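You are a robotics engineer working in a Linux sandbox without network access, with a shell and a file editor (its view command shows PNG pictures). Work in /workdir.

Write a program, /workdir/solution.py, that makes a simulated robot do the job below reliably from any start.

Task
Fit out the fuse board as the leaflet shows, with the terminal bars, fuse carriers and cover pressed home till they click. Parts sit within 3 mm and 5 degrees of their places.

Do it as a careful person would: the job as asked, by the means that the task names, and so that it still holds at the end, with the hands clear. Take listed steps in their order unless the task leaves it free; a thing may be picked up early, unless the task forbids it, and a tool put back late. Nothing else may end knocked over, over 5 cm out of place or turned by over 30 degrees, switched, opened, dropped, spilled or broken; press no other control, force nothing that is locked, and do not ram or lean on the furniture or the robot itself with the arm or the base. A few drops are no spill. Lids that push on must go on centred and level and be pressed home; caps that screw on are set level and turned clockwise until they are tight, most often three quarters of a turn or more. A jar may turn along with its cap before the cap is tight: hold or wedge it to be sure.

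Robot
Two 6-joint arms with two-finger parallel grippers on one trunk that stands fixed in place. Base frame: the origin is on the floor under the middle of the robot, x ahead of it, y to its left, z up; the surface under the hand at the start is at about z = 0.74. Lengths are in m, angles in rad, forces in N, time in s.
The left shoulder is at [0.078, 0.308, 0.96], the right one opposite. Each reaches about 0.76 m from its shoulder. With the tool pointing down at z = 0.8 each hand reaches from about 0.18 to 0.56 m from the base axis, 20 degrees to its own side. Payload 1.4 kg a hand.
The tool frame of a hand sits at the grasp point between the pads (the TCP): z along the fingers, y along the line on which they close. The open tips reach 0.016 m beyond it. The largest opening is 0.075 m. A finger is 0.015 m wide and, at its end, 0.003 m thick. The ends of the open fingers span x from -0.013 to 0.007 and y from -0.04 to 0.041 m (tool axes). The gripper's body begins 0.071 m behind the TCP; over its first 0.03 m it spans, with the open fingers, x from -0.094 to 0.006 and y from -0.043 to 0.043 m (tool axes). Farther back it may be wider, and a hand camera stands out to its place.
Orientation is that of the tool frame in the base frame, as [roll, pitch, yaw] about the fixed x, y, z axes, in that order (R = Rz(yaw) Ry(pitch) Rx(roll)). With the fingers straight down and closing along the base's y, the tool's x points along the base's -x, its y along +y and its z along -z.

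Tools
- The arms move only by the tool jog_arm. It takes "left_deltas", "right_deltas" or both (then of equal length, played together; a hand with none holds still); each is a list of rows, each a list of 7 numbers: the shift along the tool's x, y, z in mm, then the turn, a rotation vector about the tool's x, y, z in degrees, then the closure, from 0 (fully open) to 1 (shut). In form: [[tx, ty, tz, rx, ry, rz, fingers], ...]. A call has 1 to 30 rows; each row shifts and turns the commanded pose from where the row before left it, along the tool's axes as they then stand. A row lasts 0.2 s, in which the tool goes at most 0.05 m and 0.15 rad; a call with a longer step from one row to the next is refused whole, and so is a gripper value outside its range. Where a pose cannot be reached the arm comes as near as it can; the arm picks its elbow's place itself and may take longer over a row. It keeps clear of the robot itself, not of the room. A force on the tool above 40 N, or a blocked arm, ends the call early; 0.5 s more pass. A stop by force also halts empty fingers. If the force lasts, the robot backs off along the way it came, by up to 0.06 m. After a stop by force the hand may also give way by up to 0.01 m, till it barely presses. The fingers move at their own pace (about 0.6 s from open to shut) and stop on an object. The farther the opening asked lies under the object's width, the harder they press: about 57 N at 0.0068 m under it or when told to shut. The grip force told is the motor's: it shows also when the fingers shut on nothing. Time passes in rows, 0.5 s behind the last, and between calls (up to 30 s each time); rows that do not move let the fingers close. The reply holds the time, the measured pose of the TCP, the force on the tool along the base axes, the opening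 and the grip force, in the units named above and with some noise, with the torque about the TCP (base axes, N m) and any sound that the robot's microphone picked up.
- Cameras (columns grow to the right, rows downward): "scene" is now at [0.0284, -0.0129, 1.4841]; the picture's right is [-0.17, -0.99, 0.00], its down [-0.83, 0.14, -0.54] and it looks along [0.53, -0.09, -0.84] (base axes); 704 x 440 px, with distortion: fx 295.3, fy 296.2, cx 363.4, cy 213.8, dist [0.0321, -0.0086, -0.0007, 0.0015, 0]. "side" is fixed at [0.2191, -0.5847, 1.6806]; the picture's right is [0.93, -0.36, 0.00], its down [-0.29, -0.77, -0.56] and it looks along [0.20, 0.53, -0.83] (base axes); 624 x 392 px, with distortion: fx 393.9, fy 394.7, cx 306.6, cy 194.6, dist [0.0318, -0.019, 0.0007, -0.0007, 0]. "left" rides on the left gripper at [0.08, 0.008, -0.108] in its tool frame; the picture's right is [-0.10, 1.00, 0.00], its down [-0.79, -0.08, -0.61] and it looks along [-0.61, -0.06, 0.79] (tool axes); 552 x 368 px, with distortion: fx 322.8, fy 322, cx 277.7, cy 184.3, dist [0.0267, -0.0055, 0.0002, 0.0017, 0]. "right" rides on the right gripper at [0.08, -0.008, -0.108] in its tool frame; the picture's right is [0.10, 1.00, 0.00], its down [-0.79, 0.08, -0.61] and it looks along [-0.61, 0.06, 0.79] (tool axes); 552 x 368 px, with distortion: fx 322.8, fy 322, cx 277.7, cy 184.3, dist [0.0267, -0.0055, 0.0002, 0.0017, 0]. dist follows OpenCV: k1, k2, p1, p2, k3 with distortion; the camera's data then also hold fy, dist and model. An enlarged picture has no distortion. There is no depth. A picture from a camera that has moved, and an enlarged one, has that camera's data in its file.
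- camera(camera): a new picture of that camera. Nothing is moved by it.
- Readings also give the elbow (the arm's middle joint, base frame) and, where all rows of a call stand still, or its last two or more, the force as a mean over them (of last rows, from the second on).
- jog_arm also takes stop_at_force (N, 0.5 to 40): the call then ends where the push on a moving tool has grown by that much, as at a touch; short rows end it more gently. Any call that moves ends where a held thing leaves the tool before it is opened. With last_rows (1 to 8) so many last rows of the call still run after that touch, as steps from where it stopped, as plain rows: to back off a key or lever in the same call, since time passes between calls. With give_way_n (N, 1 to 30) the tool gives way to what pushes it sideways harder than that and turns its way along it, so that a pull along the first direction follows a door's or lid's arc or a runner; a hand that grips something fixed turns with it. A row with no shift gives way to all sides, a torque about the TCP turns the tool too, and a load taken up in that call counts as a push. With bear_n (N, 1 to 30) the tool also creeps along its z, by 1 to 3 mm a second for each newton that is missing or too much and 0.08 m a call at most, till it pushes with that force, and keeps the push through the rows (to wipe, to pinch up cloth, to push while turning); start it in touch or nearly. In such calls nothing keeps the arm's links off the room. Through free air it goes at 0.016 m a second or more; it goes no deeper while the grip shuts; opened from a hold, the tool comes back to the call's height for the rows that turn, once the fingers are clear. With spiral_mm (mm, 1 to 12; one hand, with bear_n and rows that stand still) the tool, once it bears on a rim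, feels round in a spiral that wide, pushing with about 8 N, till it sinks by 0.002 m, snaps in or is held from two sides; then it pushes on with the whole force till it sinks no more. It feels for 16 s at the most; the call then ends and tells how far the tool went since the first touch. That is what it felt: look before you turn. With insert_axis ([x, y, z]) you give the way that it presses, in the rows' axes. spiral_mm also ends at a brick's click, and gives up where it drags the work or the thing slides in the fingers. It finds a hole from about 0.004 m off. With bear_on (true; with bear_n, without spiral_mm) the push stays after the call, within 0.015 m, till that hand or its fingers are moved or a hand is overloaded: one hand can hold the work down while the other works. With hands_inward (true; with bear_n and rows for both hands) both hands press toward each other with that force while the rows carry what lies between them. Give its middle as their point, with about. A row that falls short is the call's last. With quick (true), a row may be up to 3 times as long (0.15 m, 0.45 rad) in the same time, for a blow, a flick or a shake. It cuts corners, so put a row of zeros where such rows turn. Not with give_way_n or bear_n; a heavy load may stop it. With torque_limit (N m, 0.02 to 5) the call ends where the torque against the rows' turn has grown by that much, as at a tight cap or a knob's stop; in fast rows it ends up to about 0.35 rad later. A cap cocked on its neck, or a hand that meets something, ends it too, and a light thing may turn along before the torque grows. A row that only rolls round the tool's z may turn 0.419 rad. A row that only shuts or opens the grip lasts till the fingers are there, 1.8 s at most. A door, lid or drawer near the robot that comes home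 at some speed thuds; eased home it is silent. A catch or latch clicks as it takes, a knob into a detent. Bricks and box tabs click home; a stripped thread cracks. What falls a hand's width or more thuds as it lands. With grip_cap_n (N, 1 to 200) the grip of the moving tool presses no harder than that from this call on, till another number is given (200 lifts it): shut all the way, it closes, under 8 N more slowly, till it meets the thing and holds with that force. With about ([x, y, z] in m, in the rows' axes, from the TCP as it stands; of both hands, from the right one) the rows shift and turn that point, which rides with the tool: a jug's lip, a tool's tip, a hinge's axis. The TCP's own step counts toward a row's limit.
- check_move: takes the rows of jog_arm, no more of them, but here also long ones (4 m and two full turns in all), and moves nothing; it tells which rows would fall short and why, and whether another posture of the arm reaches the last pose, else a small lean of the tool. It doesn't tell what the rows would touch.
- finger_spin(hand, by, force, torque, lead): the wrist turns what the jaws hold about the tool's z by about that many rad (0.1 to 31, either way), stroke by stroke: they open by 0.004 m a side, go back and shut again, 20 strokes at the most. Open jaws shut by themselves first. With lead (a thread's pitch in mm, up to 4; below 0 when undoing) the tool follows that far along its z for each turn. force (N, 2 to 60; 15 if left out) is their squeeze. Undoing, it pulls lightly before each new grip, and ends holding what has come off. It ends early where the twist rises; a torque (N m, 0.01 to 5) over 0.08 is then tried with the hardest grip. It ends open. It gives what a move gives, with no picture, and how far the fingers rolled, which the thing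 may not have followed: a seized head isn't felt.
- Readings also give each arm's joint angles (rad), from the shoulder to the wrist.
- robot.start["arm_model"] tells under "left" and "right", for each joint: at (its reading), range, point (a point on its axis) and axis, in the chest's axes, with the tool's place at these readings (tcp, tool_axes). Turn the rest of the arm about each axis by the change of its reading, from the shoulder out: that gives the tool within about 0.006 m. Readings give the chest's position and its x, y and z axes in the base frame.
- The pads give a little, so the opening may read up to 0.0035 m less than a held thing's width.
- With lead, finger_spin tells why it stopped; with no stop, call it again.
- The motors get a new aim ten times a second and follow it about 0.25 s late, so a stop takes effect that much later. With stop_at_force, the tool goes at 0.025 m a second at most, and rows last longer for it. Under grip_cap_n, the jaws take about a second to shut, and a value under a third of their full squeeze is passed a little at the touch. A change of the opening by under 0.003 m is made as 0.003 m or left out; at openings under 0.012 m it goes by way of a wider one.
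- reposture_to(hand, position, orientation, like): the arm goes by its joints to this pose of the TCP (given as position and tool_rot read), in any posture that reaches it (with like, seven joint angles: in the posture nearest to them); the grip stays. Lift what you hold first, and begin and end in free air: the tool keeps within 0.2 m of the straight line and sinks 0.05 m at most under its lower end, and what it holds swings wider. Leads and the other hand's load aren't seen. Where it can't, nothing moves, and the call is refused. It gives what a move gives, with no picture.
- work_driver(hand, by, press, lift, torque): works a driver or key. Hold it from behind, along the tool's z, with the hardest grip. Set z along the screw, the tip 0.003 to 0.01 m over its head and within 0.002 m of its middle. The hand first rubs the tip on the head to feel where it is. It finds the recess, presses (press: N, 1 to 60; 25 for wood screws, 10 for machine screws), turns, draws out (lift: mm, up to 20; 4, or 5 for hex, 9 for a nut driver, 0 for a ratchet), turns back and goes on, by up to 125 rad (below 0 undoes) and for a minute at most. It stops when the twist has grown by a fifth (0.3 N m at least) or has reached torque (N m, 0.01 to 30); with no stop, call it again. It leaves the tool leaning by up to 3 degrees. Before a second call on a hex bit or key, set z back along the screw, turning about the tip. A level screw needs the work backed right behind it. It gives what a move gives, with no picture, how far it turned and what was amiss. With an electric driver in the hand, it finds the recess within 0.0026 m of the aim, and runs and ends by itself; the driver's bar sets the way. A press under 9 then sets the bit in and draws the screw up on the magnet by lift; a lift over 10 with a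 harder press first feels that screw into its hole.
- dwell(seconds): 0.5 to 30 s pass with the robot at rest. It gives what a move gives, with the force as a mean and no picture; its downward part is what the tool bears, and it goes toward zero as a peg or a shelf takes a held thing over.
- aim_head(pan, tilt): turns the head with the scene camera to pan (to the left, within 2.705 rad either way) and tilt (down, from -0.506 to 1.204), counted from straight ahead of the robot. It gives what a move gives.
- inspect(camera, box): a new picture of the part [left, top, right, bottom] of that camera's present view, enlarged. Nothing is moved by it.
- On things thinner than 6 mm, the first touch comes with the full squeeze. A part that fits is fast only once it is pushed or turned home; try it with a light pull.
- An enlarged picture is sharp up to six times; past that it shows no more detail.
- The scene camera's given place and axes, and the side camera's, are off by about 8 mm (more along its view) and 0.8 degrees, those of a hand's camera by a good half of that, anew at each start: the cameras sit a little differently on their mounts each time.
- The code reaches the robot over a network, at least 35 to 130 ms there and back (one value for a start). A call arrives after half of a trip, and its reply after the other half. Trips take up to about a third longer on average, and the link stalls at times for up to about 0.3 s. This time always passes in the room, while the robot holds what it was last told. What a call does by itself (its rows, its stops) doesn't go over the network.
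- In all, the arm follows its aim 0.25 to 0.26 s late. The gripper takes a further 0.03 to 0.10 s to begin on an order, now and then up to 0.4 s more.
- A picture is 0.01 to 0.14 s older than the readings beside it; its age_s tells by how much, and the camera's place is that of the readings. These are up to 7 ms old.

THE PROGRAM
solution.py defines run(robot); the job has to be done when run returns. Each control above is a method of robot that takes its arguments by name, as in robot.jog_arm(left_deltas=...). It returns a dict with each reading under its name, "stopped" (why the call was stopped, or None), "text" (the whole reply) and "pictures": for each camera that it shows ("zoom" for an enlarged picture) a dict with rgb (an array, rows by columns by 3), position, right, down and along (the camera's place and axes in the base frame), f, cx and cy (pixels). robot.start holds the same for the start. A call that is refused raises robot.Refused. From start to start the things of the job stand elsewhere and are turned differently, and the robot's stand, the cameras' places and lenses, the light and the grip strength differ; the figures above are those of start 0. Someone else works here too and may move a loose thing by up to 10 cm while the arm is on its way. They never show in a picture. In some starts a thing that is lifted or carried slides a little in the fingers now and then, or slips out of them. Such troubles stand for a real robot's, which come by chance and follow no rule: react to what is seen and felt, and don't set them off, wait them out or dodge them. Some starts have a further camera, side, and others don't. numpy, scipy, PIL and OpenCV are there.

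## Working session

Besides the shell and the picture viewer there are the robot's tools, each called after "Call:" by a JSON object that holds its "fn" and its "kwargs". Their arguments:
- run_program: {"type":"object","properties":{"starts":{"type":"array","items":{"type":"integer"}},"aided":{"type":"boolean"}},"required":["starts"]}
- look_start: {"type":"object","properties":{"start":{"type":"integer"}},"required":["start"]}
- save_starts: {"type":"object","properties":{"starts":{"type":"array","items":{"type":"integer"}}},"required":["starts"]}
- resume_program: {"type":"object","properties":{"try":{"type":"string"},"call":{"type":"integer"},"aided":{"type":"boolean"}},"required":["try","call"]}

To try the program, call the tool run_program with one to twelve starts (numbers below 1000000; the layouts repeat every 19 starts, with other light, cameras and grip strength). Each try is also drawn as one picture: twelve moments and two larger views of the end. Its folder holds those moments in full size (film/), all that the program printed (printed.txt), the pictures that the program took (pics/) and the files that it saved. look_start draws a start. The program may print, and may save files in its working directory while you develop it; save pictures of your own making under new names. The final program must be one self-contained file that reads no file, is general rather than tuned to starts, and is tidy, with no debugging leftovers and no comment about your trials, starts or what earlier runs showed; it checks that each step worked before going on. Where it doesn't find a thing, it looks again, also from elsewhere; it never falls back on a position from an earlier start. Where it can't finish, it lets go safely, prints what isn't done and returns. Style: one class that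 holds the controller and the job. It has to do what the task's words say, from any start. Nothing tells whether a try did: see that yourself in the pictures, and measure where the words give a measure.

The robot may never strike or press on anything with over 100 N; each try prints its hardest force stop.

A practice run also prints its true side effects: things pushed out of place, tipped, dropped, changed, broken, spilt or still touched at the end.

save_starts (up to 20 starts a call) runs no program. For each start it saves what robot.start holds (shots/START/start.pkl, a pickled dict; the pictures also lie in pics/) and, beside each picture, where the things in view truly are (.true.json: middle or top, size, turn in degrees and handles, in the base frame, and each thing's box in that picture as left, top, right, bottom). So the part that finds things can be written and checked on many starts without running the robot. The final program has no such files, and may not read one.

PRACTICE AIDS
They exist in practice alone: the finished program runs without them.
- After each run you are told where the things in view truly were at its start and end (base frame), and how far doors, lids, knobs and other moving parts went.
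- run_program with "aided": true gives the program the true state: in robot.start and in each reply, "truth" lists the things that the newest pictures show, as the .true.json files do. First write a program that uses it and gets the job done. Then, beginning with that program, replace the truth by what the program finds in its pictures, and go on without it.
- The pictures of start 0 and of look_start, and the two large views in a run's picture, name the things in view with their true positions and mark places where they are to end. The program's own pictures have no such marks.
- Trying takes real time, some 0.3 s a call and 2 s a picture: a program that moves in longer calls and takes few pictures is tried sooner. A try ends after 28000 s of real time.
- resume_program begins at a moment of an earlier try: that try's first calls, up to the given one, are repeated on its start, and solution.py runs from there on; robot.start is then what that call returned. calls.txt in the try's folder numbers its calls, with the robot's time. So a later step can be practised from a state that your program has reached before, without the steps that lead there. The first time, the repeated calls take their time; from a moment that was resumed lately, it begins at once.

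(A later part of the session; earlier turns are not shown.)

```bash
cd /workdir; sed -n 361,800p src/f_job.py
```

```text
            cost = self.strain(self.arms[number], tool, width + 2, around) + 1.5 * abs(tilt) + 0.5 * abs(lean - 5)
            if cost < ways.get((number, lean), Record(cost=np.inf)).cost:
                ways[number, lean] = Record(cost=cost, turned=turned)
        return ways

    def plan(self, thing, takings, settings):
        """The best pair of a way to take a thing and a way to set it down, or None."""
        return cheapest(Record(thing=thing, arm=self.arms[number], lean=lean, take=take,
                               turned=settings[number, lean].turned,
                               cost=take.cost + settings[number, lean].cost + 10 * (self.arms[number] is not self.working))
                        for (number, lean), take in takings.items() if (number, lean) in settings)

    def plan_relay(self, thing, takings, settings):
        """A plan that takes a thing to a free spot on the table, from where it can be fitted."""
        hands = sorted(takings, key=lambda hand: takings[hand].cost + 0.5 * abs(hand[1]))[:3]
        around, points, plans = self.obstacles(thing), surface_points(thing.model), []
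        for x, y, yaw in product((360, 405, 470), range(-120, 361, 60), (-90, -45, 0, 45)):
            spot = frame((x, y, TABLE_Z)) @ spin(z=yaw)
            if clearance(apply(spot, points), around) > 25:
                there = self.plan(thing, takings, self.ways_to_set(thing, spot, hands))
                onward = there and self.plan(thing, self.ways_to_take(thing, spot, settings, False), settings)
                if onward:
                    there.spot = spot
                    there.cost += onward.cost + 0.03 * np.linalg.norm((spot - thing.pose)[:2, 3])
                    plans.append(there)
        return cheapest(plans)

    def plan_drag(self, thing):
        """A plan that hooks a far part from behind and draws it nearer along the table."""
        around, plans = self.obstacles(thing), []
        for arm, lean, flip, beyond in product(self.arms, range(-58, 59, 4), (0, 180), (10, 7, 4)):
            grip = hook(thing.kind, lean, flip, beyond)
            back = -np.sign(lean) * (thing.pose @ spin(z=flip))[:3, 0]
            cost = self.strain(arm, thing.pose @ grip, 0, around, 4) if abs(lean) > 20 else np.inf
            for length in range(15, 151, 15) if cost < np.inf else ():
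                pose = frame(back * length) @ thing.pose
                if (clearance(apply(pose, surface_points(thing.model)), around) < 18
                        or self.strain(arm, pose @ grip, 0, around, 4) == np.inf):
                    break
                plans.append(Record(thing=thing, arm=arm, grip=grip, shift=back * length,
                                    cost=cost + 0.5 * abs(lean) - 3 * beyond + max(pose[0, 3], 660) + 0.1 * length))
        return cheapest(plans)

    # ------------------------------------------------------------ handling parts

    def holds(self, arm):
        return arm.held is not None and abs(arm.opening - KINDS[arm.held.thing.kind].size[0]) < 4

    def pick(self, plan):
        """Takes a part and lifts it; gives False if, seen from near, it calls for another plan."""
        arm, thing, take, shape = plan.arm, plan.thing, plan.take, KINDS[plan.thing.kind]
        over, arm.goal = top_of(thing.kind) - shape.tip + 9, thing.pose @ take.grip
        self.approach(arm, drawn_back(arm, raised(arm.goal, over + 16), 9), take.opening)
        pose = self.sight_loose(arm, thing)
        if self.strain(arm, pose @ take.grip, take.opening, [], 6) == np.inf:
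            return False
        self.settle(arm, drawn_back(arm, raised(pose @ take.grip, over), 5), 2.0)
        target = self.sight_loose(arm, thing, pose) @ take.grip
        miss = self.settle(arm, target, 1.2, pace=3, rounds=4)
        if miss[2] > 3.2:
            raise RuntimeError(f"the fingers do not get down beside the {thing.colour} {thing.kind}")
        self.set_fingers(arm, 0)
        note('gripped', miss, arm.opening) #DEV
        if abs(arm.opening - shape.size[0]) > 4:
            self.set_fingers(arm, max(take.opening, arm.opening + 6))
            raise RuntimeError(f"the fingers missed the {thing.colour} {thing.kind}")
        self.loose = [other for other in self.loose if other is not thing]
        held = inverse(grasp(thing.kind, plan.lean))
        held = held @ frame(-miss @ (target @ held)[:3, :3] * (0, 1, 1))
        doubt = spread((0.6, 1.5 + abs(take.skew) / 10, 1.5), (1.5 + take.roll ** 2 / 200, 1 + abs(take.roll) / 2, 1))
        arm.held = Record(thing=thing, pose=held, gripped=held, doubt=doubt, origin=arm.joints,
                          model=part_model(thing.kind, thing.colour))
        self.send(arm, [self.command(arm, drawn_back(arm, raised(arm.pose, shape.below + rise), 5))
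                        for rise in (3, 8, 14, 22)], pace=5)
        if not self.holds(arm):
            raise RuntimeError(f"the {thing.colour} {thing.kind} has slipped out of the hand")
        self.sight_held(arm, self.look(arm))
        return True

    def let_go(self, arm, target, slack):
        """Keeps the part lightly down on its place, opens the fingers a little and takes them straight up."""
        kind = arm.held.thing.kind
        with suppress(RuntimeError):
            self.send(arm, [self.command(arm, target, 1.2)], pace=15)
        note('eased', (arm.pose - target)[:3, 3]) #DEV
        arm.held = None
        self.set_fingers(arm, KINDS[kind].size[0] + slack)
        self.rise(arm, top_of(kind) - KINDS[kind].tip + 16, pace=4)

    def put_down(self, arm, goal):
        """Stands the held part on the table, or in the rack's slots, with the tool at this pose."""
        thing, below = arm.held.thing, KINDS[arm.held.thing.kind].below
        self.travel(arm, drawn_back(arm, raised(goal, below + 22), 9))
        for offset in AIMS:
            target = drawn_back(arm, frame((*offset, 0)) @ goal, 5)
            self.settle(arm, drawn_back(arm, raised(target, below + 8), 5), 1.0 if below else 3.0)
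            self.glide(arm, target, pace=2)
            if self.bear(arm, target, 2)[2] < 9:
                break
        thing.pose = levelled(arm.pose @ arm.held.pose, thing.pose[2, 3])
        self.let_go(arm, target, 10)
        self.loose.append(thing)

    def drag(self, plan):
        """Hooks a part from behind with the shut fingers and draws it along the table."""
        arm, thing = plan.arm, plan.thing
        arm.goal = thing.pose @ plan.grip
        self.approach(arm, drawn_back(arm, raised(arm.goal, 30), 11), 0)
        pose = self.sight_loose(arm, thing)
        if self.strain(arm, pose @ plan.grip, 0, [], 2.5) == np.inf:
            return
        self.settle(arm, raised(pose @ plan.grip, 14), 2.0)
        target = self.sight_loose(arm, thing, pose) @ plan.grip
        self.glide(arm, target, pace=3)
        note('hooked', (arm.pose - target)[:3, 3]) #DEV
        self.send(arm, [self.command(arm, frame(plan.shift * share) @ target, 1.5) for share in np.linspace(0, 1, 8)],
                  pace=6)
        note('dragged', (arm.pose - target)[:3, 3], arm.force) #DEV
        self.rise(arm, 30)
        thing.pose = frame(plan.shift) @ thing.pose
        self.sight_loose(arm, thing)

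    def line_up(self, arm, place, height):
        """Holds the part true over a place; gives the tool's pose for the part at that place."""
        for count in range(4):
            self.settle(arm, raised(place @ inverse(arm.held.pose), height + (0 if count else 5)), 1.0 if count else 2.5)
            view = self.look(arm)
            seen = self.sight_held(arm, view)
            board = self.sight_board(arm, view, apply(arm.eye @ arm.held.pose, corners(arm.held.model)))
            if seen and board is not None and count:
                note('off', (self.board @ inverse(board) @ arm.eye @ arm.held.pose - place)[:3, 3]) #DEV
                break
        target = place @ inverse(arm.held.pose)
        if np.linalg.norm((arm.pose - target)[:2, 3]) > 1:
            self.settle(arm, raised(target, height))
        return target

    def press_in(self, arm, target, seat):
        """Lowers the held part into its seat and presses it down; the seat is filled if it goes in."""
        shape, self.pressed = KINDS[seat.kind], seat
        point = apply(target @ arm.held.pose, (0, 0, shape.base + shape.size[2] / 2))
        self.glide(arm, target, pace=2)
        height = self.bear(arm, target, 4, point)[2]
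        if height > shape.caught:
            return
        for force, aside in product(shape.pushes, NUDGES):
            if height < DOWN or seat.done:
                break
            height = self.bear(arm, target, force, point, aside)[2]
        seat.filled = seat.done or height < shape.firm

    def insert(self, seat, plan):
        """Fits the held part into its seat, trying all round the aim if it lands on a rim."""
        arm, shape, place = plan.arm, KINDS[seat.kind], self.board @ seat.pose @ plan.turned
        target = arm.goal = place @ inverse(arm.held.pose)
        for offset in AIMS:
            try:
                if np.linalg.norm((arm.pose - target)[:2, 3]) > 20:
                    self.travel(arm, raised(target, shape.entry + 16))
                target = self.line_up(arm, frame((*offset, 0)) @ place, shape.entry + 6)
                self.press_in(arm, target, seat)
            except RuntimeError as mishap:
                note('mishap', mishap) #DEV
                print(f"{seat.name}: {mishap}")
                if not seat.filled:
                    self.retreat(arm)
            if seat.filled or not self.holds(arm):
                break
        if not seat.filled:
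            raise RuntimeError(f"the {seat.name} is not in")
        self.let_go(arm, target, shape.release)
        if seat.kind == "shield":
            seat.done = self.lies_flat(arm, seat)
        else: self.lies_flat(arm, seat) #DEV

    def push_home(self, seat):
        """Presses a part that lies in its seat with the fingertips, rocking it until it clicks."""
        place, (height, opening) = self.board @ seat.pose, KINDS[seat.kind].press
        point, plans = apply(place, (0, 0, height)), []
        for arm, yaw, lean in product(self.arms, (-30, -15, 0, 15, 30), range(0, 50, 5)):
            target = poking(point, yaw, lean)
            strain = self.strain(arm, raised(target, 4), opening, self.obstacles())
            plans.append(Record(arm=arm, target=target, cost=0.3 * strain + 0.03 * abs(yaw)
                                + 4 * (arm is not self.working) - self.strength(arm, target, point)))
        arm, target = cheapest(plans).arm, cheapest(plans).target
        note('== push', seat.name, arm.name, between(pointing(point), target)[3:] * 57.3, self.strength(arm, target, point)) #DEV
        arm.goal = target
        self.approach(arm, raised(target, 28), opening)
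        self.sight_board(arm, self.look(arm))
        self.settle(arm, raised(target, 14), 1.2)
        self.pressed = seat
        self.glide(arm, target, pace=3)
        for force, sway in ((4, 0), *product(PUSHES, SWAYS)):
            miss = self.bear(arm, target, force, point, sway * force * place[:2, 0])
            seat.done |= seat.kind == "shield" and miss[2] < DOWN
            if seat.done or np.linalg.norm(miss[:2]) > 4 + 0.2 * force or not -8 < miss[2] < 13:
                break
        self.send(arm, [self.command(arm, target)], pace=15, pushing=True)
        self.rise(arm, 25)
        self.lies_flat(arm, seat) #DEV
        if not seat.done:
            raise RuntimeError(f"the {seat.name} does not click")

    def fill(self, seat):
        """Gets a fitting part into a seat, by way of the table if it lies awkwardly."""
        things = [thing for thing in self.loose if (thing.kind, thing.colour) == (seat.kind, seat.colour)]
        if not things:
            raise RuntimeError(f"there is no {seat.colour} {seat.kind} to be seen")
        shape = KINDS[seat.kind]
        settings = self.ways_to_set(things[0], self.board @ seat.pose, self.hands(shape.lean), shape.tilts)
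        for _ in range(6):
            plan = cheapest(self.plan(thing, self.ways_to_take(thing, thing.pose, settings), settings)
                            for thing in things)
            if plan:
                note('==', seat.name, plan.arm.name, plan.lean, plan.take.roll, plan.take.skew, plan.take.opening, plan.cost) #DEV
                if self.pick(plan):
                    return self.insert(seat, plan)
                continue
            takings = [self.ways_to_take(thing, thing.pose, self.hands()) for thing in things]
            plan = cheapest(self.plan_relay(thing, ways, settings) for thing, ways in zip(things, takings) if ways)
            if plan:
                note('== relay', plan.thing.pose[:2, 3], plan.arm.name, plan.lean, plan.take.roll, plan.take.skew, plan.take.opening, plan.cost, plan.spot[:2, 3], heading(plan.spot)) #DEV
                if self.pick(plan):
                    self.put_down(plan.arm, plan.spot @ plan.turned @ inverse(plan.arm.held.pose))
                continue
            plan = cheapest(self.plan_drag(thing) for thing in things)
            if not plan:
                break
            note('== drag', plan.thing.pose[:2, 3], plan.arm.name, plan.shift) #DEV
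            self.drag(plan)
        raise RuntimeError(f"the {seat.colour} {seat.kind} cannot be got at")

    def prepare(self):
        for arm in self.arms:
            self.calibrate_camera(arm)
            self.park(arm)
        self.find_the_board()
        self.survey()
        for arm in self.arms:
            self.calibrate_arm(arm)

    def retreat(self, arm):
        """Lifts the hand clear, also through the stops that friction causes at full stretch."""
        target = drawn_back(arm, raised(arm.pose, 30), 16)
        for _ in range(6):
            with suppress(RuntimeError):
                self.glide(arm, target, 6, [0])
                return

    def free_hand(self):
        """After a mishap: lifts the working hand clear and puts what it holds back where that came from."""
        arm, self.pressed = self.working, None
        if arm is not None:
            self.retreat(arm)
            if self.holds(arm):
                self.put_down(arm, true_pose(arm, arm.held.origin))
            arm.held = None

    def persist(self, seat, task, state):
        """Works on a seat until it is in this state, looking the table over again after each mishap."""
        for arm in self.arms:
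            arm.failures = []
        for attempt in range(7):
            try:
                if attempt:
                    self.free_hand()
                    self.survey()
                if not getattr(seat, state):
                    task(seat)
                self.pressed = None
                return
            except RuntimeError as mishap:
                note('MISHAP', mishap) #DEV
                print(f"{seat.name}: {mishap}")
                if self.working is not None:
                    self.working.failures.append(self.working.goal)
        raise RuntimeError(f"the {seat.name} could not be fitted")

    def run(self):
        try:
            self.prepare()
            for number in sorted({seat.step for seat in self.seats}):
                for task, state in ((self.fill, "filled"), (self.push_home, "done")):
                    for seat in self.seats:
                        if seat.step == number:
                            self.persist(seat, task, state)
        except RuntimeError as mishap:
            print(f"Stopping: {mishap}.")
            for _ in range(3):
                with suppress(RuntimeError):
                    self.free_hand()
        for arm in self.arms:
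            with suppress(RuntimeError):
                self.park(arm)
        missing = [seat.name for seat in self.seats if not seat.done]
        print("Not done: " + ", ".join(missing) + "." if missing else "The fuse board is fitted out.")


def run(robot):
    FuseBoardJob(robot).run()
```

```bash
cd /workdir; cat src/e_arm.py
```

```text
# ---------------------------------------------------------------- arm kinematics

JOINTS = [0, 1, 3, 4, 5, 6]
STIFFNESS = np.array([75, 75, 75, 12, 12, 12]) * 1000.0    # N mm per rad
MOST_GIVE = np.radians(7.5)    # a joint that trails its aim by much more counts as blocked
ELBOW_STRAIGHT = np.radians(14)
WRIST, WRIST_REACH = (-44, 0, -166), 615.0    # the wrist in the tool frame, and a bound on its reach

# An arm's errors: joint offsets, sag under gravity, the arm's base and its tool.
ERROR_MEAN = np.r_[np.zeros(6), np.radians([0, 0.7, 0, 1.8, 2, 0]), np.zeros(12)]
ERROR_SPREAD = np.r_[np.radians([1, 1.2, 1.2, 2, 2, 2]), np.radians([0.01, 0.7, 0.7, 1.2, 1.5, 0.5]),
                     14, 14, 6, np.radians([0.6, 0.6, 0.8]), 1.5, 1.5, 1.5, np.radians([0.4, 0.4, 0.4])]
ERROR_DRIFT = 0.01 * ERROR_SPREAD + np.r_[np.zeros(12), 0.4, 0.4, 0.5, np.zeros(9)]


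def make_arm(name, start):
    model = start["arm_model"][name]
    chest = frame(np.array(start["chest position"]) * 1000,
                  Rotation.from_matrix(np.array(start["chest axes"]).T).as_matrix())
    axes = np.array(model["axis"])[JOINTS] @ chest[:3, :3].T
    tool_axes = Rotation.from_matrix(np.array(model["tool_axes"]).T).as_matrix()
    low, high = np.array(model["range"])[JOINTS].T
    low[2] = ELBOW_STRAIGHT
    return Record(name=name, side=1 if name == "left" else -1, low=low, high=high,
                  at=np.array(model["at"])[JOINTS], axes=axes / np.linalg.norm(axes, axis=1)[:, None],
                  points=apply(chest, np.array(model["point"])[JOINTS] * 1000),
                  home=chest @ frame(np.array(model["tcp"]) * 1000, tool_axes),
                  error=ERROR_MEAN.copy(), cov=np.diag(ERROR_SPREAD ** 2),
                  trim=np.zeros(3), closure=0.0, held=None, goal=None, failures=[])


def forward(arm, joints):
    """The tool's pose as it would be read at these joint angles, and its Jacobian."""
    pose, points, axes = np.eye(4), np.empty((6, 3)), np.empty((6, 3))
    for n, (point, axis, angle) in enumerate(zip(arm.points, arm.axes, joints - arm.at)):
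        points[n], axes[n] = apply(pose, point), pose[:3, :3] @ axis
        turned = turn(axis * angle)
        pose = pose @ frame(point - turned @ point, turned)
    pose = pose @ arm.home
    return pose, np.r_[np.cross(axes, pose[:3, 3] - points).T, axes.T]


def solve(arm, target, joints=None):
    """Joint angles within the ranges that come nearest to a pose, and the miss in mm."""
    if joints is None:
        towards = target[:3, 3] - arm.points[0]
        joints = np.array([np.arctan2(towards[1], towards[0]) * arm.axes[0, 2], 1.0, 1.2, 0.5, 1.57, 0.0])
    scale, misses = np.array([1, 1, 1, 200, 200, 200]), [np.inf] * 2
    for _ in range(25):
        pose, jacobian = forward(arm, joints)
        miss = (between(pose, target).reshape(2, 3) @ pose[:3, :3].T).ravel() * scale
        misses.append(np.linalg.norm(miss))
        if misses[-1] < 0.01 or 0.99 < misses[-1] / misses[-3] < 1.01:
            break
        jacobian = jacobian * scale[:, None]
        change = np.linalg.solve(jacobian.T @ jacobian + 30 * np.eye(6), jacobian.T @ miss)
        joints = np.clip(joints + change * min(1, 0.4 / np.abs(change).max()), arm.low, arm.high)
    return joints, misses[-1]


def give(arm, joints, force, lever):
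    """How far the joints' aims must lead for a push with this force at this offset from the tool."""
    return forward(arm, joints)[1].T @ np.r_[force, np.cross(lever, force)] / STIFFNESS


def bent(arm, joints, error):
    """How far the joints truly are from their readings."""
    pose, jacobian = forward(arm, joints)
    weight_at = pose[:3, :3] @ (-40, 0, -110)
    lever = -(jacobian[2] + np.cross(jacobian[3:].T, weight_at)[:, 2])
    return error[:6] + error[6:12] * lever / 300


def base_shift(arm, error):
    return frame(arm.points[0]) @ step(error[12:18]) @ frame(-arm.points[0])


def true_pose(arm, joints, error=None):
    error = arm.error if error is None else error
    return base_shift(arm, error) @ forward(arm, joints + bent(arm, joints, error))[0] @ step(error[18:])


def joints_for(arm, target):
    """The joint readings that truly put the tool at this pose, and the room that they leave.

    The room is the distance in mm to the arm's full stretch, or less if a joint is near its stop.
    Near full stretch the elbow's friction reads as a large force and stops the arm.
    """
    joints, miss = solve(arm, inverse(base_shift(arm, arm.error)) @ target @ inverse(step(arm.error[18:])))
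    joints = joints - bent(arm, joints - bent(arm, joints, arm.error), arm.error)
    slack = 128 * (1 - np.cos(joints[2] - ELBOW_STRAIGHT))
    return joints, min(slack, *85 * np.minimum(joints - arm.low, arm.high - joints)) if miss < 0.1 else -miss


def drawn_back(arm, pose, room):
    """The pose, or the nearest one towards the shoulder that leaves this much room."""
    towards = (arm.points[0] - pose[:3, 3]) * (1, 1, 0)
    poses = [frame(towards * back / np.linalg.norm(towards)) @ pose for back in range(0, 80, 4)]
    return next((nearer for nearer in poses if joints_for(arm, nearer)[1] >= room), pose)


def error_slopes(arm):
    """How the tool's present pose, in its own axes, changes with each of the arm's errors."""
    pose = true_pose(arm, arm.joints)
    return np.array([between(pose, true_pose(arm, arm.joints, arm.error + nudge)) / 1e-4
                     for nudge in 1e-4 * np.eye(len(arm.error))]).T


def learn(arm, seen, cov):
    """Kalman update of the arm's errors from a sighting of its tool's pose."""
    slopes = error_slopes(arm)
    arm.cov = arm.cov + np.diag(ERROR_DRIFT ** 2)
    gain = arm.cov @ slopes.T @ np.linalg.inv(slopes @ arm.cov @ slopes.T + cov + spread(0.7, 0.15))
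    arm.error = arm.error + gain @ between(true_pose(arm, arm.joints), seen)
    arm.cov = arm.cov - gain @ slopes @ arm.cov


def tool_doubt(arm):
    """Covariance of the tool's true pose, in its own axes."""
    slopes = error_slopes(arm)
    return slopes @ arm.cov @ slopes.T + spread(1.0, 0.25)


def pointing(position, yaw=0.0, lean=0.0):
    """A tool pose with the fingers down, leant away from its camera and turned about the vertical."""
    return frame(position) @ spin(z=yaw) @ spin(y=180 - lean)


def grasp(kind, lean, flip=0.0, roll=0.0, skew=0.0):
    """The tool's pose in a part's frame. With roll or skew the closing fingers have to turn the part."""
    shape = KINDS[kind]
    pose = spin(z=flip + skew) @ spin(y=roll) @ pointing((0, 0, 0), 90, lean)
    tips = apply(pose, list(product((-6, 6), (-shape.size[0] / 2, shape.size[0] / 2), [APEX[2]])))
    pinch = apply(pose, (np.clip(lean / 10, -2, 2), 0, 12))
    return frame((-pinch[0], -pinch[1], shape.tip - tips[:, 2].min())) @ pose


@cache
def opening_for(kind, lean, roll, skew, slack):
    """The opening at which the fingers pass beside a part with this much to spare."""
    part = [(solid([block(0, 0, KINDS[kind].base, KINDS[kind].size, "white")]), inverse(grasp(kind, lean, 0, roll, skew)))]
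    openings = np.arange(KINDS[kind].size[0] + slack, FULL_OPENING, 2)
    return next((opening for opening in openings if clearance(hand_points(opening), part) > 0.4 * slack), FULL_OPENING)


def hook(kind, lean, flip, beyond):
    """The shut hand's pose in a part's frame: leant across the part, its tips beyond the far upper edge."""
    pose, side = spin(y=-lean) @ pointing((0, 0, 0), 90), np.sign(lean)
    touch = apply(pose, (0, side * (3 + 0.18 * beyond), APEX[2] - beyond))
    return spin(z=flip) @ frame((side * KINDS[kind].size[0] / 2, 0, top_of(kind)) - touch) @ pose


def poking(point, yaw, lean):
    """The shut hand's pose with the lowest edge of its tips on a point."""
    pose = pointing((0, 0, 0), yaw, lean)
    return frame(point - apply(pose, (np.clip(lean, -6, 6), 0, APEX[2]))) @ pose


@cache
def hand_points(opening):
    """Points on the fingers, the gripper's body and the camera, in the tool frame."""
    points = [(x, side * (opening / 2 + y), APEX[2] - up) for up in np.r_[0:30:4, 30:80:10]
              for x in np.linspace(-6 - up - 0.6 * max(up - 28, 0), 6, 4 + int(up / 8))
              for y in (0, 3 + 0.18 * up + 0.2 * max(up - 28, 0)) for side in (-1, 1)]
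    body = product(np.linspace(-94, 6, 7), np.linspace(-43, 43, 6), (-71, -101))
    camera = product((60, 80, 100), (-26, -9, 9, 26), (-128, -108, -88))
    return np.array([*points, *body, *camera])


def surface_points(model):
    return np.concatenate([list(product(*(np.linspace(*side, int(np.ptp(side) / 10) + 2) for side in span)))
                           for span in model.span])


def clearance(points, obstacles):
    """The least distance of points from the boxes of (model, pose) pairs, up to 30; below zero inside one."""
    least = 30.0
    for model, pose in obstacles:
        local = apply(inverse(pose), points)
        low, high = model.span[:, :, 0], model.span[:, :, 1]
        near = local[(np.maximum(low.min(0) - local, local - high.max(0)) < max(least, 0)).all(1), None]
        outside = np.maximum(low - near, near - high)
        least = (np.linalg.norm(np.maximum(outside, 0), axis=2) + np.minimum(outside.max(2), 0)).min(initial=least)
    return least
```

```bash
cd /workdir; cat src/c_vision.py src/d_find.py src/dev.py; cat build.py resume.py
```

```text
# ---------------------------------------------------------------- pictures and model fitting

EDGES = np.array([(a, b, c, i, j) for a, b, c in ((0, 1, 2), (1, 2, 0), (2, 0, 1))
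                  for i in (0, 1) for j in (0, 1)])
GAMMA = 2.2    # edges are placed in linear light, where blur does not shift them


def make_view(picture):
    """An enlarged picture with its camera's told pose and a mask of the pixels that may be used."""
    rgb = picture["rgb"].astype(np.float32)
    axes = Rotation.from_matrix(np.stack([picture[key] for key in ("right", "down", "along")], 1))
    return Record(rgb=cv2.GaussianBlur(rgb, (0, 0), 0.7), light=cv2.GaussianBlur((rgb / 255) ** GAMMA, (0, 0), 0.7),
                  size=np.array(rgb.shape[1::-1]),
                  f=picture["f"], centre=np.array([picture["cx"], picture["cy"]]),
                  told=frame(np.array(picture["position"]) * 1000, axes.as_matrix()),
                  free=np.ones(rgb.shape[:2], np.uint8))


def project(view, points):
    return view.f * points[..., :2] / np.maximum(points[..., 2:], 1.0) + view.centre


def rays(view, pixels):
    flat = (np.asarray(pixels, float) - view.centre) / view.f
    return np.concatenate([flat, np.ones_like(flat[..., :1])], -1)


def on_plane(view, camera, pixels, height):
    """Where the pixels' rays meet the level plane at this height."""
    along = rays(view, pixels) @ camera[:3, :3].T
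    return camera[:3, 3] + along * (height - camera[2, 3]) / np.minimum(along[..., 2:], -1e-3)


def sample(image, pixels):
    pixels = pixels.astype(np.float32)
    return cv2.remap(image, pixels[..., 0], pixels[..., 1], cv2.INTER_LINEAR, borderMode=cv2.BORDER_REPLICATE)


def tinted(colours):
    """Colours with their brightness played down, since shade changes it more than the hue."""
    colours = np.asarray(colours, np.float32)
    return colours - 0.6 * colours.mean(-1, keepdims=True)


def usable(view, pixels):
    whole = np.round(pixels).astype(np.int32)
    inside = np.clip(whole, 2, np.int32(view.size - 3))
    return (whole == inside).all(-1) & (view.free[inside[..., 1], inside[..., 0]] > 0)


def hide(view, points, margin):
    """Bars the outline of these points (camera frame), grown by some pixels, from use."""
    hull = cv2.convexHull(np.round(project(view, points)).astype(np.int32))
    cv2.fillConvexPoly(view.free, hull, 0)
    cv2.polylines(view.free, [hull], True, 0, 2 * int(margin) + 1)


def hide_hand(view, tool, opening):
    margin = 1.5 + view.f / 110
    for piece, side in product(FINGER, (-1, 1)):
        hide(view, apply(tool, (piece + (0, opening / 2, 0)) * (1, side, 1)), margin)
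    hide(view, apply(tool, list(product([9], (-90, 90), (-63, -120)))), margin)


def cast(scene, directions):
    """What each ray meets among (model, pose) pairs: depth, colour, face axis, model and box number."""
    count = len(directions)
    hit = Record(depth=np.full(count, np.inf), colour=np.tile(np.array(RGB["table"], float), (count, 1)),
                 face=np.full(count, 2), model=np.full(count, -1), box=np.full(count, -1))
    for number, (model, pose) in enumerate(scene):
        along = directions @ pose[:3, :3]
        along = np.where(np.abs(along) < 1e-9, 1e-9, along)[:, None]
        low, high = ((model.span[:, :, end] - inverse(pose)[:3, 3]) / along for end in (0, 1))
        near = np.minimum(low, high)
        depth = near.max(2)
        depth = np.where((depth <= np.maximum(low, high).min(2)) & (depth > 0), depth, np.inf)
        ray = np.flatnonzero(depth.min(1) < hit.depth)
        box = depth[ray].argmin(1)
        hit.depth[ray], hit.colour[ray] = depth[ray, box], model.colour[box]
        hit.face[ray], hit.model[ray], hit.box[ray] = near[ray, box].argmax(1), number, box
    hit.shaded = hit.colour * np.where(hit.face == 2, 1.0, 0.8)[:, None]
    return hit


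def edge_axes(view, pose, points, directions):
    """The pixels of points on a model's edges, with the edges' tangents and normals there."""
    pixels = project(view, apply(pose, points))
    tangent = project(view, apply(pose, points + 0.1 * directions)) - pixels
    tangent /= np.linalg.norm(tangent, axis=1)[:, None] + 1e-12
    return pixels, tangent, tangent[:, ::-1] * (-1, 1)


def outline(view, model, pose, others, creases):
    """Points on the model's edges that should show, with the change of colour expected across them."""
    eye = inverse(pose)[:3, 3]
    marks = [np.empty((0, 3))]
    for box, (edge, (a, b, c, i, j)) in product(np.flatnonzero(model.weight > 0), enumerate(EDGES)):
        span, radius = model.span[box], model.radius[box]
        facing = int((eye[b] - span[b, i]) * (2 * i - 1) > 0) + int((eye[c] - span[c, j]) * (2 * j - 1) > 0)
        if facing == 0 or (facing == 2 and (radius > 0.6 or not creases)):
            continue
        line = np.empty((40, 3))
        line[:, a], line[:, b], line[:, c] = np.linspace(*span[a] + (radius, -radius), 40), span[b, i], span[c, j]
        seen = apply(pose, line)
        pixels = project(view, seen)
        near = (seen[:, 2] > 10) & (np.abs(pixels - view.size / 2) < 0.6 * view.size).all(1)
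        run = np.r_[0, np.cumsum(np.linalg.norm(np.diff(pixels, axis=0), axis=1) * (near[1:] & near[:-1]))]
        at = np.interp(np.arange(2.5, run[-1] - 2, 4.0), run, line[:, a])
        marks.append(np.c_[np.full(len(at), box), np.full(len(at), edge), at])
    box, edge, at = np.concatenate(marks).T
    box, n = box.astype(int), np.arange(len(at))
    a, b, c, i, j = EDGES[edge.astype(int)].T
    points, along, inward = np.zeros((3, len(at), 3))
    points[n, a], points[n, b], points[n, c] = at, model.span[box, b, i], model.span[box, c, j]
    along[n, a], inward[n, b], inward[n, c] = 1, 1 - 2 * i, 1 - 2 * j
    pixels, _, normal = edge_axes(view, pose, points, along)
    far_left, left, right, far_right = (cast([(model, pose), *others], rays(view, pixels + side * normal))
                                        for side in (-2.0, -0.3, 0.3, 2.0))
    crease = (far_left.colour == far_right.colour).all(1)
    keep = (usable(view, pixels)
            & (((left.model == 0) & (left.box == box)) | ((right.model == 0) & (right.box == box)))
            & (np.minimum(left.depth, right.depth) > apply(pose, points)[:, 2] * (1 - 4 / view.f) - 0.3)
            & (left.colour == far_left.colour).all(1) & (right.colour == far_right.colour).all(1)
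            & (~crease | ((far_left.face != far_right.face) & creases)))
    outward = np.cross(along, points - eye)
    outward *= (-np.sign((outward * inward).sum(1)) / np.linalg.norm(outward, axis=1))[:, None]
    points += model.radius[box][:, None] * (inward + outward)
    grooves = model.grooves[usable(view, project(view, apply(pose, model.grooves))) & (eye[2] > model.grooves[:, 2])]
    ones = np.ones(len(grooves))
    return Record(points=np.r_[points[keep], grooves], along=np.r_[along[keep], np.outer(ones, (1, 0, 0))],
                  change=np.r_[(far_right.shaded - far_left.shaded)[keep], 0 * grooves],
                  crease=np.r_[crease[keep], ones == 0], weight=np.r_[model.weight[box][keep], ones],
                  groove=np.r_[np.zeros(keep.sum(), bool), ones == 1])


def find_edges(view, pose, marks, reach):
    """The picture's edge nearest to each mark, within some pixels: its place, normal and strength."""
    pixels, tangent, normal = edge_axes(view, pose, marks.points, marks.along)
    offsets = np.arange(-reach - 2, reach + 2.1, 0.5)
    across = pixels[:, None] + offsets[None, :, None] * normal[:, None]
    profile = sum(sample(view.light, across + k * tangent[:, None]) for k in (-1.2, 0, 1.2)) / 3
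    profile *= 255 / GAMMA * (profile.mean(1, keepdims=True) + 0.003) ** (1 / GAMMA - 1)
    change, offsets = profile[:, 4:] - profile[:, :-4], offsets[2:-2]
    hollow = (profile[:, 4:] + profile[:, :-4] - 2 * profile[:, 2:-2]).sum(2)
    expected = marks.change / (np.linalg.norm(marks.change, axis=1)[:, None] + 1e-6)
    size = np.where(marks.groove[:, None], hollow, np.linalg.norm(change, axis=2))
    response = np.where((marks.crease | marks.groove)[:, None], size, (change * expected[:, None]).sum(2))
    response *= usable(view, across[:, 2:-2])
    before, here, after = response[:, :-2], response[:, 1:-1], response[:, 2:]
    peak = (here >= before) & (here > after) & (before != 0) & (after != 0)
    score = (peak * np.maximum(here, 0) ** 1.5 / (np.abs(size[:, 1:-1]) + 1e-6)
             * np.exp(-0.5 * (offsets[1:-1] / (0.8 * reach + 1)) ** 2))
    best = np.arange(len(score)), score.argmax(1)
    bend = np.minimum(before[best] - 2 * here[best] + after[best], -1e-6)
    offset = offsets[1:-1][best[1]] + 0.5 * np.clip(0.5 * (before[best] - after[best]) / bend, -1, 1)
    return pixels + offset[:, None] * normal, normal, np.clip((here[best] - 5) / 25, 0, 1) * (score[best] > 0)


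def fit_edges(view, model, pose, prior, cov, others=(), reaches=(6, 4, 3, 2)):
    """Refines a pose (camera frame); gives it with its covariance and the share of edges that agree."""
    information = np.linalg.inv(cov)
    for reach in reaches:
        marks = outline(view, model, pose, others, reach <= 3)
        if (~marks.crease).sum() < 8:
            return Record(pose=pose, cov=cov, quality=0.0)
        found, normal, strength = find_edges(view, pose, marks, reach)
        for round_ in range(5):
            seen = apply(pose, marks.points)
            miss = ((found - project(view, seen)) * normal).sum(1)
            slope = np.c_[normal, -(normal * seen[:, :2]).sum(1) / seen[:, 2]] * view.f / seen[:, 2:] @ pose[:3, :3]
            slope = np.c_[slope, np.cross(marks.points, slope)]
            scale = max(0.5, reach * (0.6 - 0.09 * round_))
            weight = strength * marks.weight / (2 * scale * (1 + (miss / scale) ** 2)) ** 2
            total = (slope.T * weight) @ slope + information
            pose = pose @ step(np.linalg.solve(total, slope.T @ (weight * miss) - information @ between(prior, pose)))
    agree = (np.abs(miss) < 1.2) & (strength > 0.1)
    return Record(pose=pose, cov=np.linalg.inv(total), quality=agree[~marks.crease].mean())


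def colour_marks(view, model, pose, others, rng):
    """Points on and beside the model, most of them near its edges, with their expected colours."""
    ends = corners(model)[np.tile(model.weight > 0, 8)]
    seen = apply(pose, ends)
    pixels, pad = project(view, seen), 12 * view.f / max(np.median(seen[:, 2]), 60)
    low, high = np.maximum(pixels.min(0) - pad, -0.15 * view.size), np.minimum(pixels.max(0) + pad, 1.15 * view.size)
    if (high - low < 8).any():
        return None
    cell = np.sqrt(np.prod(high - low) / 9000)
    grid = np.stack(np.meshgrid(*(np.arange(a, b, cell) for a, b in zip(low, high))), -1)
    directions = rays(view, grid.reshape(-1, 2))
    hit = cast([(model, pose), *others], directions)
    points = np.where((hit.model >= 0)[:, None], apply(inverse(pose), directions * np.minimum(hit.depth, 1e4)[:, None]),
                      on_plane(view, inverse(pose), grid.reshape(-1, 2), ends[:, 2].min()))
    beside = np.linalg.norm((points - np.clip(points, ends.min(0), ends.max(0)))[:, :2], axis=1) < 12
    image = hit.shaded.reshape(*grid.shape[:2], 3)
    contrast = np.linalg.norm(image - cv2.GaussianBlur(image, (0, 0), 3), axis=2).ravel()
    chance = (np.minimum(contrast, 30) + 4) * beside
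    if np.count_nonzero(chance) < 30:
        return None
    chosen = rng.choice(len(points), min(500, np.count_nonzero(chance)), replace=False, p=chance / chance.sum())
    return points[chosen], hit.shaded[chosen]


def search_pose(view, model, prior, cov, others=(), tries=1200):
    """Cross-entropy search around a prior pose, scored by how expected and seen colours correlate."""
    rng = np.random.default_rng(0)
    mean, scatter = np.zeros(6), cov
    for round_ in range(5):
        if round_ in (0, 2):
            marks = colour_marks(view, model, prior @ step(mean), others, rng)
            if marks is None:
                return prior, 0.0
        twists = rng.multivariate_normal(mean, scatter, tries * (1 if round_ else 2), method="eigh")
        twists[0] = mean
        axes = prior[:3, :3] @ Rotation.from_rotvec(twists[:, 3:]).as_matrix()
        points = np.float32(marks[0]) @ np.float32(axes.transpose(0, 2, 1))
        pixels = np.float32(project(view, points + np.float32(apply(prior, twists[:, :3]))[:, None]))
        blurred = cv2.GaussianBlur(tinted(view.rgb), (0, 0), np.clip(0.12 * np.median(pixels.std(0)), 1, 6))
        used = usable(view, pixels)[..., None].astype(np.float32)
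        count = used.sum(1, keepdims=True) + 1e-3
        seen, wanted = sample(blurred, pixels), tinted(marks[1])[None]
        seen, wanted = (used * (colours - (used * colours).sum(1, keepdims=True) / count) for colours in (seen, wanted))
        match = (seen * wanted).sum((1, 2)) / np.sqrt((seen ** 2).sum((1, 2)) * (wanted ** 2).sum((1, 2)) + 1e-3)
        match *= np.minimum(1, count.ravel() / (0.7 * np.median(count) + 10))
        score = match - 0.004 * ((twists @ np.linalg.inv(cov)) * twists).sum(1)
        best = np.argsort(-score)[:30]
        mean = np.average(twists[best], 0, np.exp((score[best] - score[best[0]]) / 0.03))
        scatter = 1.3 * np.cov(twists[best].T) + 0.002 * cov
    return prior @ step(mean), match[best[0]]


def locate(view, model, prior, cov, others=(), tries=1200):
    """A model's pose in the camera's frame: a coarse search by colour, then a fit to the edges."""
    pose, match = search_pose(view, model, prior, cov, others, tries)
    fit = fit_edges(view, model, pose, prior, 2 * cov, others)
    fit.match = match
    return fit


def find_apex(view, pixel):
    """The topmost point of the dark fingertip that is expected near this pixel, or None."""
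    zoom = 4 * view.f / 323
    reach = int(9 * zoom)
    patch = cv2.getRectSubPix(view.rgb, (2 * reach + 1,) * 2, tuple(map(float, pixel)))
    grey = cv2.resize(patch, None, fx=4, fy=4, interpolation=cv2.INTER_CUBIC).max(2)
    dark, light = np.percentile(grey, 1.5), np.median(grey[:len(grey) // 2])
    _, labels, stats, _ = cv2.connectedComponentsWithStats((grey < (dark + light) / 2).astype(np.uint8))
    rising = [n for n, (_, top, _, height, _) in enumerate(stats)
              if n and top > 0 and top + height == len(grey) and height > 4 * zoom]
    if light < dark + 45 or not rising:
        return None
    finger = max(rising, key=lambda n: stats[n, 4])
    top = stats[finger, 1]
    columns = np.nonzero(labels[top:top + int(3 * zoom)] == finger)[1]
    if np.ptp(columns) > 14 * zoom:
        return None
    return pixel - reach + np.array([columns.mean() + 0.5, top]) / 4 - 0.5


# ---------------------------------------------------------------- finding things on the table

MAP_X, MAP_Y, CELL = (240, 860), (-640, 640), 2.0


def table_map(views, camera):
    """The table as seen from straight above, pieced together from pictures of one camera."""
    x, y = np.meshgrid(np.arange(*MAP_X, CELL), np.arange(*MAP_Y, CELL))
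    points = np.dstack([x, y, np.full(x.shape, TABLE_Z + 8)])
    pixels = [project(view, apply(inverse(camera), points)) for view in views]
    source = np.argmin([np.abs(p / view.size - 0.5).max(2) for p, view in zip(pixels, views)], 0)
    image = np.choose(source[..., None], [sample(view.rgb, p) for p, view in zip(pixels, views)])
    image *= (RGB["table"] / np.median(image, (0, 1))).astype(np.float32)
    hue, saturation, value = cv2.split(cv2.cvtColor(image, cv2.COLOR_RGB2HSV))
    grounds = dict(table=(saturation < 0.17) & (value > 80) & (value < 215),
                   wood=(np.abs(hue - 35) < 10) & (saturation > 0.25) & (saturation < 0.75))
    return Record(image=tinted(image), grounds=grounds, points=points, source=source, views=views, camera=camera)


def contrasts(chart, size, ground):
    """For each heading of a rectangle: how its colour differs from this ground around it, all over the map."""
    reach = int((np.hypot(*size) / 2 + 20) / CELL)
    x, y = np.meshgrid(*[np.arange(-reach, reach + 1) * CELL] * 2)
    power = (chart.image ** 2).sum(2)
    result = {}
    for yaw in range(0, 180, 12):
        c, s = np.cos(np.radians(yaw)), np.sin(np.radians(yaw))
        outside = np.maximum(np.abs(c * x + s * y) - size[0] / 2, np.abs(c * y - s * x) - size[1] / 2)
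        body, band = (mask.astype(np.float32) / mask.sum() for mask in (outside < 0, np.abs(outside - 10) < 3))
        inner, outer = cv2.filter2D(chart.image, -1, body), cv2.filter2D(chart.image, -1, band)
        scatter = cv2.filter2D(power, -1, (body + band) / 2) - (((inner + outer) / 2) ** 2).sum(2)
        share = np.minimum(cv2.filter2D(chart.grounds[ground].astype(np.float32), -1, band) / 0.5, 1)
        result[yaw] = (inner - outer) * (share / (2 * np.sqrt(np.maximum(scatter, 0) + 9)))[..., None]
    return result


def spots(chart, contrast, colour, ground, count):
    """The places that look most like a rectangle of this colour on that ground: point, heading and view."""
    direction = tinted(RGB[colour]) - tinted(RGB[ground])
    scores = np.array([layer @ direction for layer in contrast.values()]) / np.linalg.norm(direction)
    best = scores.max(0)
    for _ in range(count):
        cell = np.unravel_index(best.argmax(), best.shape)
        if best[cell] < 0.3:
            return
        yield chart.points[cell], list(contrast)[scores[:, cell[0], cell[1]].argmax()], chart.views[chart.source[cell]]
        best[np.linalg.norm(chart.points - chart.points[cell], axis=2) < 28] = 0


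def make_thing(kind, colour, pose, ground="table"):
    return Record(kind=kind, colour=colour, pose=pose, ground=ground, model=part_model(kind, colour, ground == "wood"))


def find_parts(chart, wanted):
    """The upright parts on the map, as many of each (kind, colour) as the list names at most."""
    eye, found = chart.camera[:3, 3], []
    for kind, shape in KINDS.items():
        ground, height = ("wood", RACK_TOP) if kind == "carrier" else ("table", 0.0)
        colours = [colour for name, colour in wanted if name == kind]
        contrast = contrasts(chart, np.maximum(shape.size[:2], 14), ground) if colours else None
        for colour in sorted(set(colours)):
            for point, yaw, view in spots(chart, contrast, colour, ground, colours.count(colour) + 3):
                middle = TABLE_Z + height + shape.base + shape.size[2] / 2
                x, y, _ = eye + (point - eye) * (middle - eye[2]) / (point[2] - eye[2])
                thing, fits = make_thing(kind, colour, frame((x, y, TABLE_Z + height)), ground), []
                for other in (0, -20, 20):
                    fits.append(locate(view, thing.model, inverse(chart.camera) @ thing.pose @ spin(z=yaw + other),
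                                       spread((4, 4, 0.3), (0.1, 0.1, 10)), tries=300))
                    if fits[-1].match < 0.55 or fits[-1].quality > 0.65:
                        break
                fit = max(fits, key=lambda fit: fit.match + 0.5 * fit.quality)
                thing.pose, thing.spot, thing.score = chart.camera @ fit.pose, point, fit.match + 0.5 * fit.quality
                thing.info = (round(float(fit.match), 2), round(float(fit.quality), 2)) #DEV
                if fit.match > 0.45 and fit.quality > 0.3:
                    found.append(thing)
    things, missing = [], list(wanted)
    for thing in sorted(found, key=lambda thing: -thing.score):
        if (thing.kind, thing.colour) in missing and all(np.linalg.norm(thing.spot - t.spot) > 20 for t in things):
            things.append(thing)
            missing.remove((thing.kind, thing.colour))
    chart.found = found #DEV
    return things


def find_board(view):
    """The board's rough pose from a picture of the whole table: the dark patch of its size."""
    chart, model, fits = table_map([view], view.told), solid(board_blocks()), []
    dark = chart.image.mean(2) < 0.65 * tinted(RGB["table"]).mean()
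    for patch in cv2.findContours(dark.astype(np.uint8), cv2.RETR_EXTERNAL, cv2.CHAIN_APPROX_SIMPLE)[0]:
        (column, row), sides, angle = cv2.minAreaRect(patch)
        if np.abs(np.sort(sides) * CELL - (160, 330)).max() < 50:
            for yaw in angle + np.array([0, 180]) + 90 * (sides[0] < sides[1]):
                pose = frame((MAP_X[0] + column * CELL - 12, MAP_Y[0] + row * CELL, TABLE_Z)) @ spin(z=yaw)
                fits.append(search_pose(view, model, inverse(view.told) @ pose, spread((12, 12, 8), (1, 1, 3))))
    pose, match = max(fits, key=lambda fit: fit[1], default=(None, 0.0))
    return view.told @ pose if match > 0.5 else None


def find_leaflet(view, camera, board):
    """The leaflet that leans behind the board, as a model with its pose, or None."""
    model, slope = solid(leaflet_blocks()), spin(x=LEAFLET_SLOPE)
    doubt = carried(spread((45, 30, 1), (0.5, 0.2, 6)), inverse(slope))
    fits = [search_pose(view, model, inverse(camera) @ board @ frame((x, y, 0)) @ slope, doubt, tries=500)
            for x, y in product((-70, 0, 70), (180, 250))]
    pose, match = search_pose(view, model, max(fits, key=lambda fit: fit[1])[0], doubt / 16)
    note('leaflet', match, (camera @ pose)[:3, 3], heading(camera @ pose)) #DEV
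    return (model, camera @ pose) if match > 0.45 else None


import pickle, time, traceback
DEG = np.array([1, 1, 1, 57.3, 57.3, 57.3])
LOG = Record(n=0, clock=0.0, fits=[], calls=[], lines=[], states={})
def note(*a):
    f = lambda x: ('[' + ' '.join(f'{v:.1f}' for v in x) + ']' if isinstance(x, np.ndarray) else f'{x:.2f}' if isinstance(x, (float, np.floating)) else str(x))
    LOG.lines.append(f'{LOG.n:4d} {LOG.clock:5.0f} ' + ' '.join(map(f, a)))
class Proxy:
    def __init__(s, robot): s._r = robot; s.start = robot.start; s.Refused = robot.Refused
    def __getattr__(s, name):
        def f(**k):
            LOG.n += 1
            r = getattr(s._r, name)(**k)
            if 'clock' in r:
                LOG.clock = r['clock']
                LOG.calls.append((LOG.n, name, k, {a: b for a, b in r.items() if a not in ('pictures', 'text')}))
                odd = [l for l in r['text'].split('\n') if not l.startswith(('left_', 'right_', 'clock', 'chest', 'head pan', 'left joints', 'right joints', 'stops so far', 'truth'))]
                if odd: note('TEXT', ' / '.join(odd)[:300])
            elif 'pictures' in r: r['pictures']['zoom']['call'] = LOG.n
            return r
        return f
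_make_view, _locate = make_view, locate
def make_view(p):
    v = _make_view(p); v.call = p.get('call'); return v
def locate(view, model, prior, cov, others=(), tries=1200):
    fit = _locate(view, model, prior, cov, others, tries)
    if tries != 300: LOG.fits.append(dict(call=view.call, free=cv2.imencode('.png', view.free)[1], model=model, prior=prior, cov=cov, others=others, tries=tries, fit=fit, line=len(LOG.lines)))
    return fit
def checkpoint(job):
    open('notes.txt', 'w').write('\n'.join(LOG.lines) + '\n')
    LOG.states[LOG.n] = pickle.dumps({k: v if k != 'whole' else Record(f=v.f, centre=v.centre, told=v.told) for k, v in vars(job).items() if k not in ('robot', 'prepare')})
_fill = FuseBoardJob.fill
def fill(self, seat):
    self.send(self.arms[0], still=1); checkpoint(self); note('checkpoint'); return _fill(self, seat)
FuseBoardJob.fill = fill
_push = FuseBoardJob.push_home
def push_home(self, seat):
    self.send(self.arms[0], still=1); checkpoint(self); note('checkpoint'); return _push(self, seat)
FuseBoardJob.push_home = push_home
def script(job): job.run()
RESUME = None
def run(robot):
    try:
        if RESUME:
            import base64, zlib
            job = FuseBoardJob.__new__(FuseBoardJob); vars(job).update(pickle.loads(zlib.decompress(base64.b64decode(RESUME[1])))); job.robot = Proxy(robot); LOG.n = RESUME[0]
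            job.prepare = lambda: None
            job.loose = [make_thing(t.kind, t.colour, t.pose, t.ground) for t in job.loose]
            old = job.seats; job.seats = seats()
            for a, b in zip(old, job.seats): b.filled = a.filled; b.done = getattr(a, 'done', a.filled)
        else: job = FuseBoardJob(Proxy(robot))
        script(job)
    except Exception:
        note(traceback.format_exc()); print(traceback.format_exc()[-600:])
    finally:
        import resource; note('cpu', time.process_time(), 'MB', resource.getrusage(0).ru_maxrss / 1000)
        open('notes.txt', 'w').write('\n'.join(LOG.lines) + '\n'); pickle.dump(LOG, open('log.pkl', 'wb'))
import sys,glob,re
src=''.join(open(f).read() for f in sorted(glob.glob('/workdir/src/[a-f]_*.py')))
open('/workdir/main.py','w').write(src)
if 'final' in sys.argv: out=''.join(l for l in src.splitlines(True) if not l.rstrip().endswith('#DEV'))
else: out=src+'\n'+open('/workdir/src/dev.py').read()+''.join(open(f).read() for f in sys.argv[1:])
open('/workdir/solution.py','w').write(out)
"""python3 resume.py RUN CALL [extra files] -> solution.py that goes on from that checkpoint"""
import sys,subprocess,base64,zlib
from show import getlog,rundir
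L=getlog(sys.argv[1]); call=int(sys.argv[2]); assert call in L.states, sorted(L.states)
subprocess.run(['python3','build.py',*sys.argv[3:]])
open('solution.py','a').write(f"\nRESUME = ({call}, {base64.b64encode(zlib.compress(L.states[call]))!r})\n")
print(rundir(sys.argv[1]),call)
```

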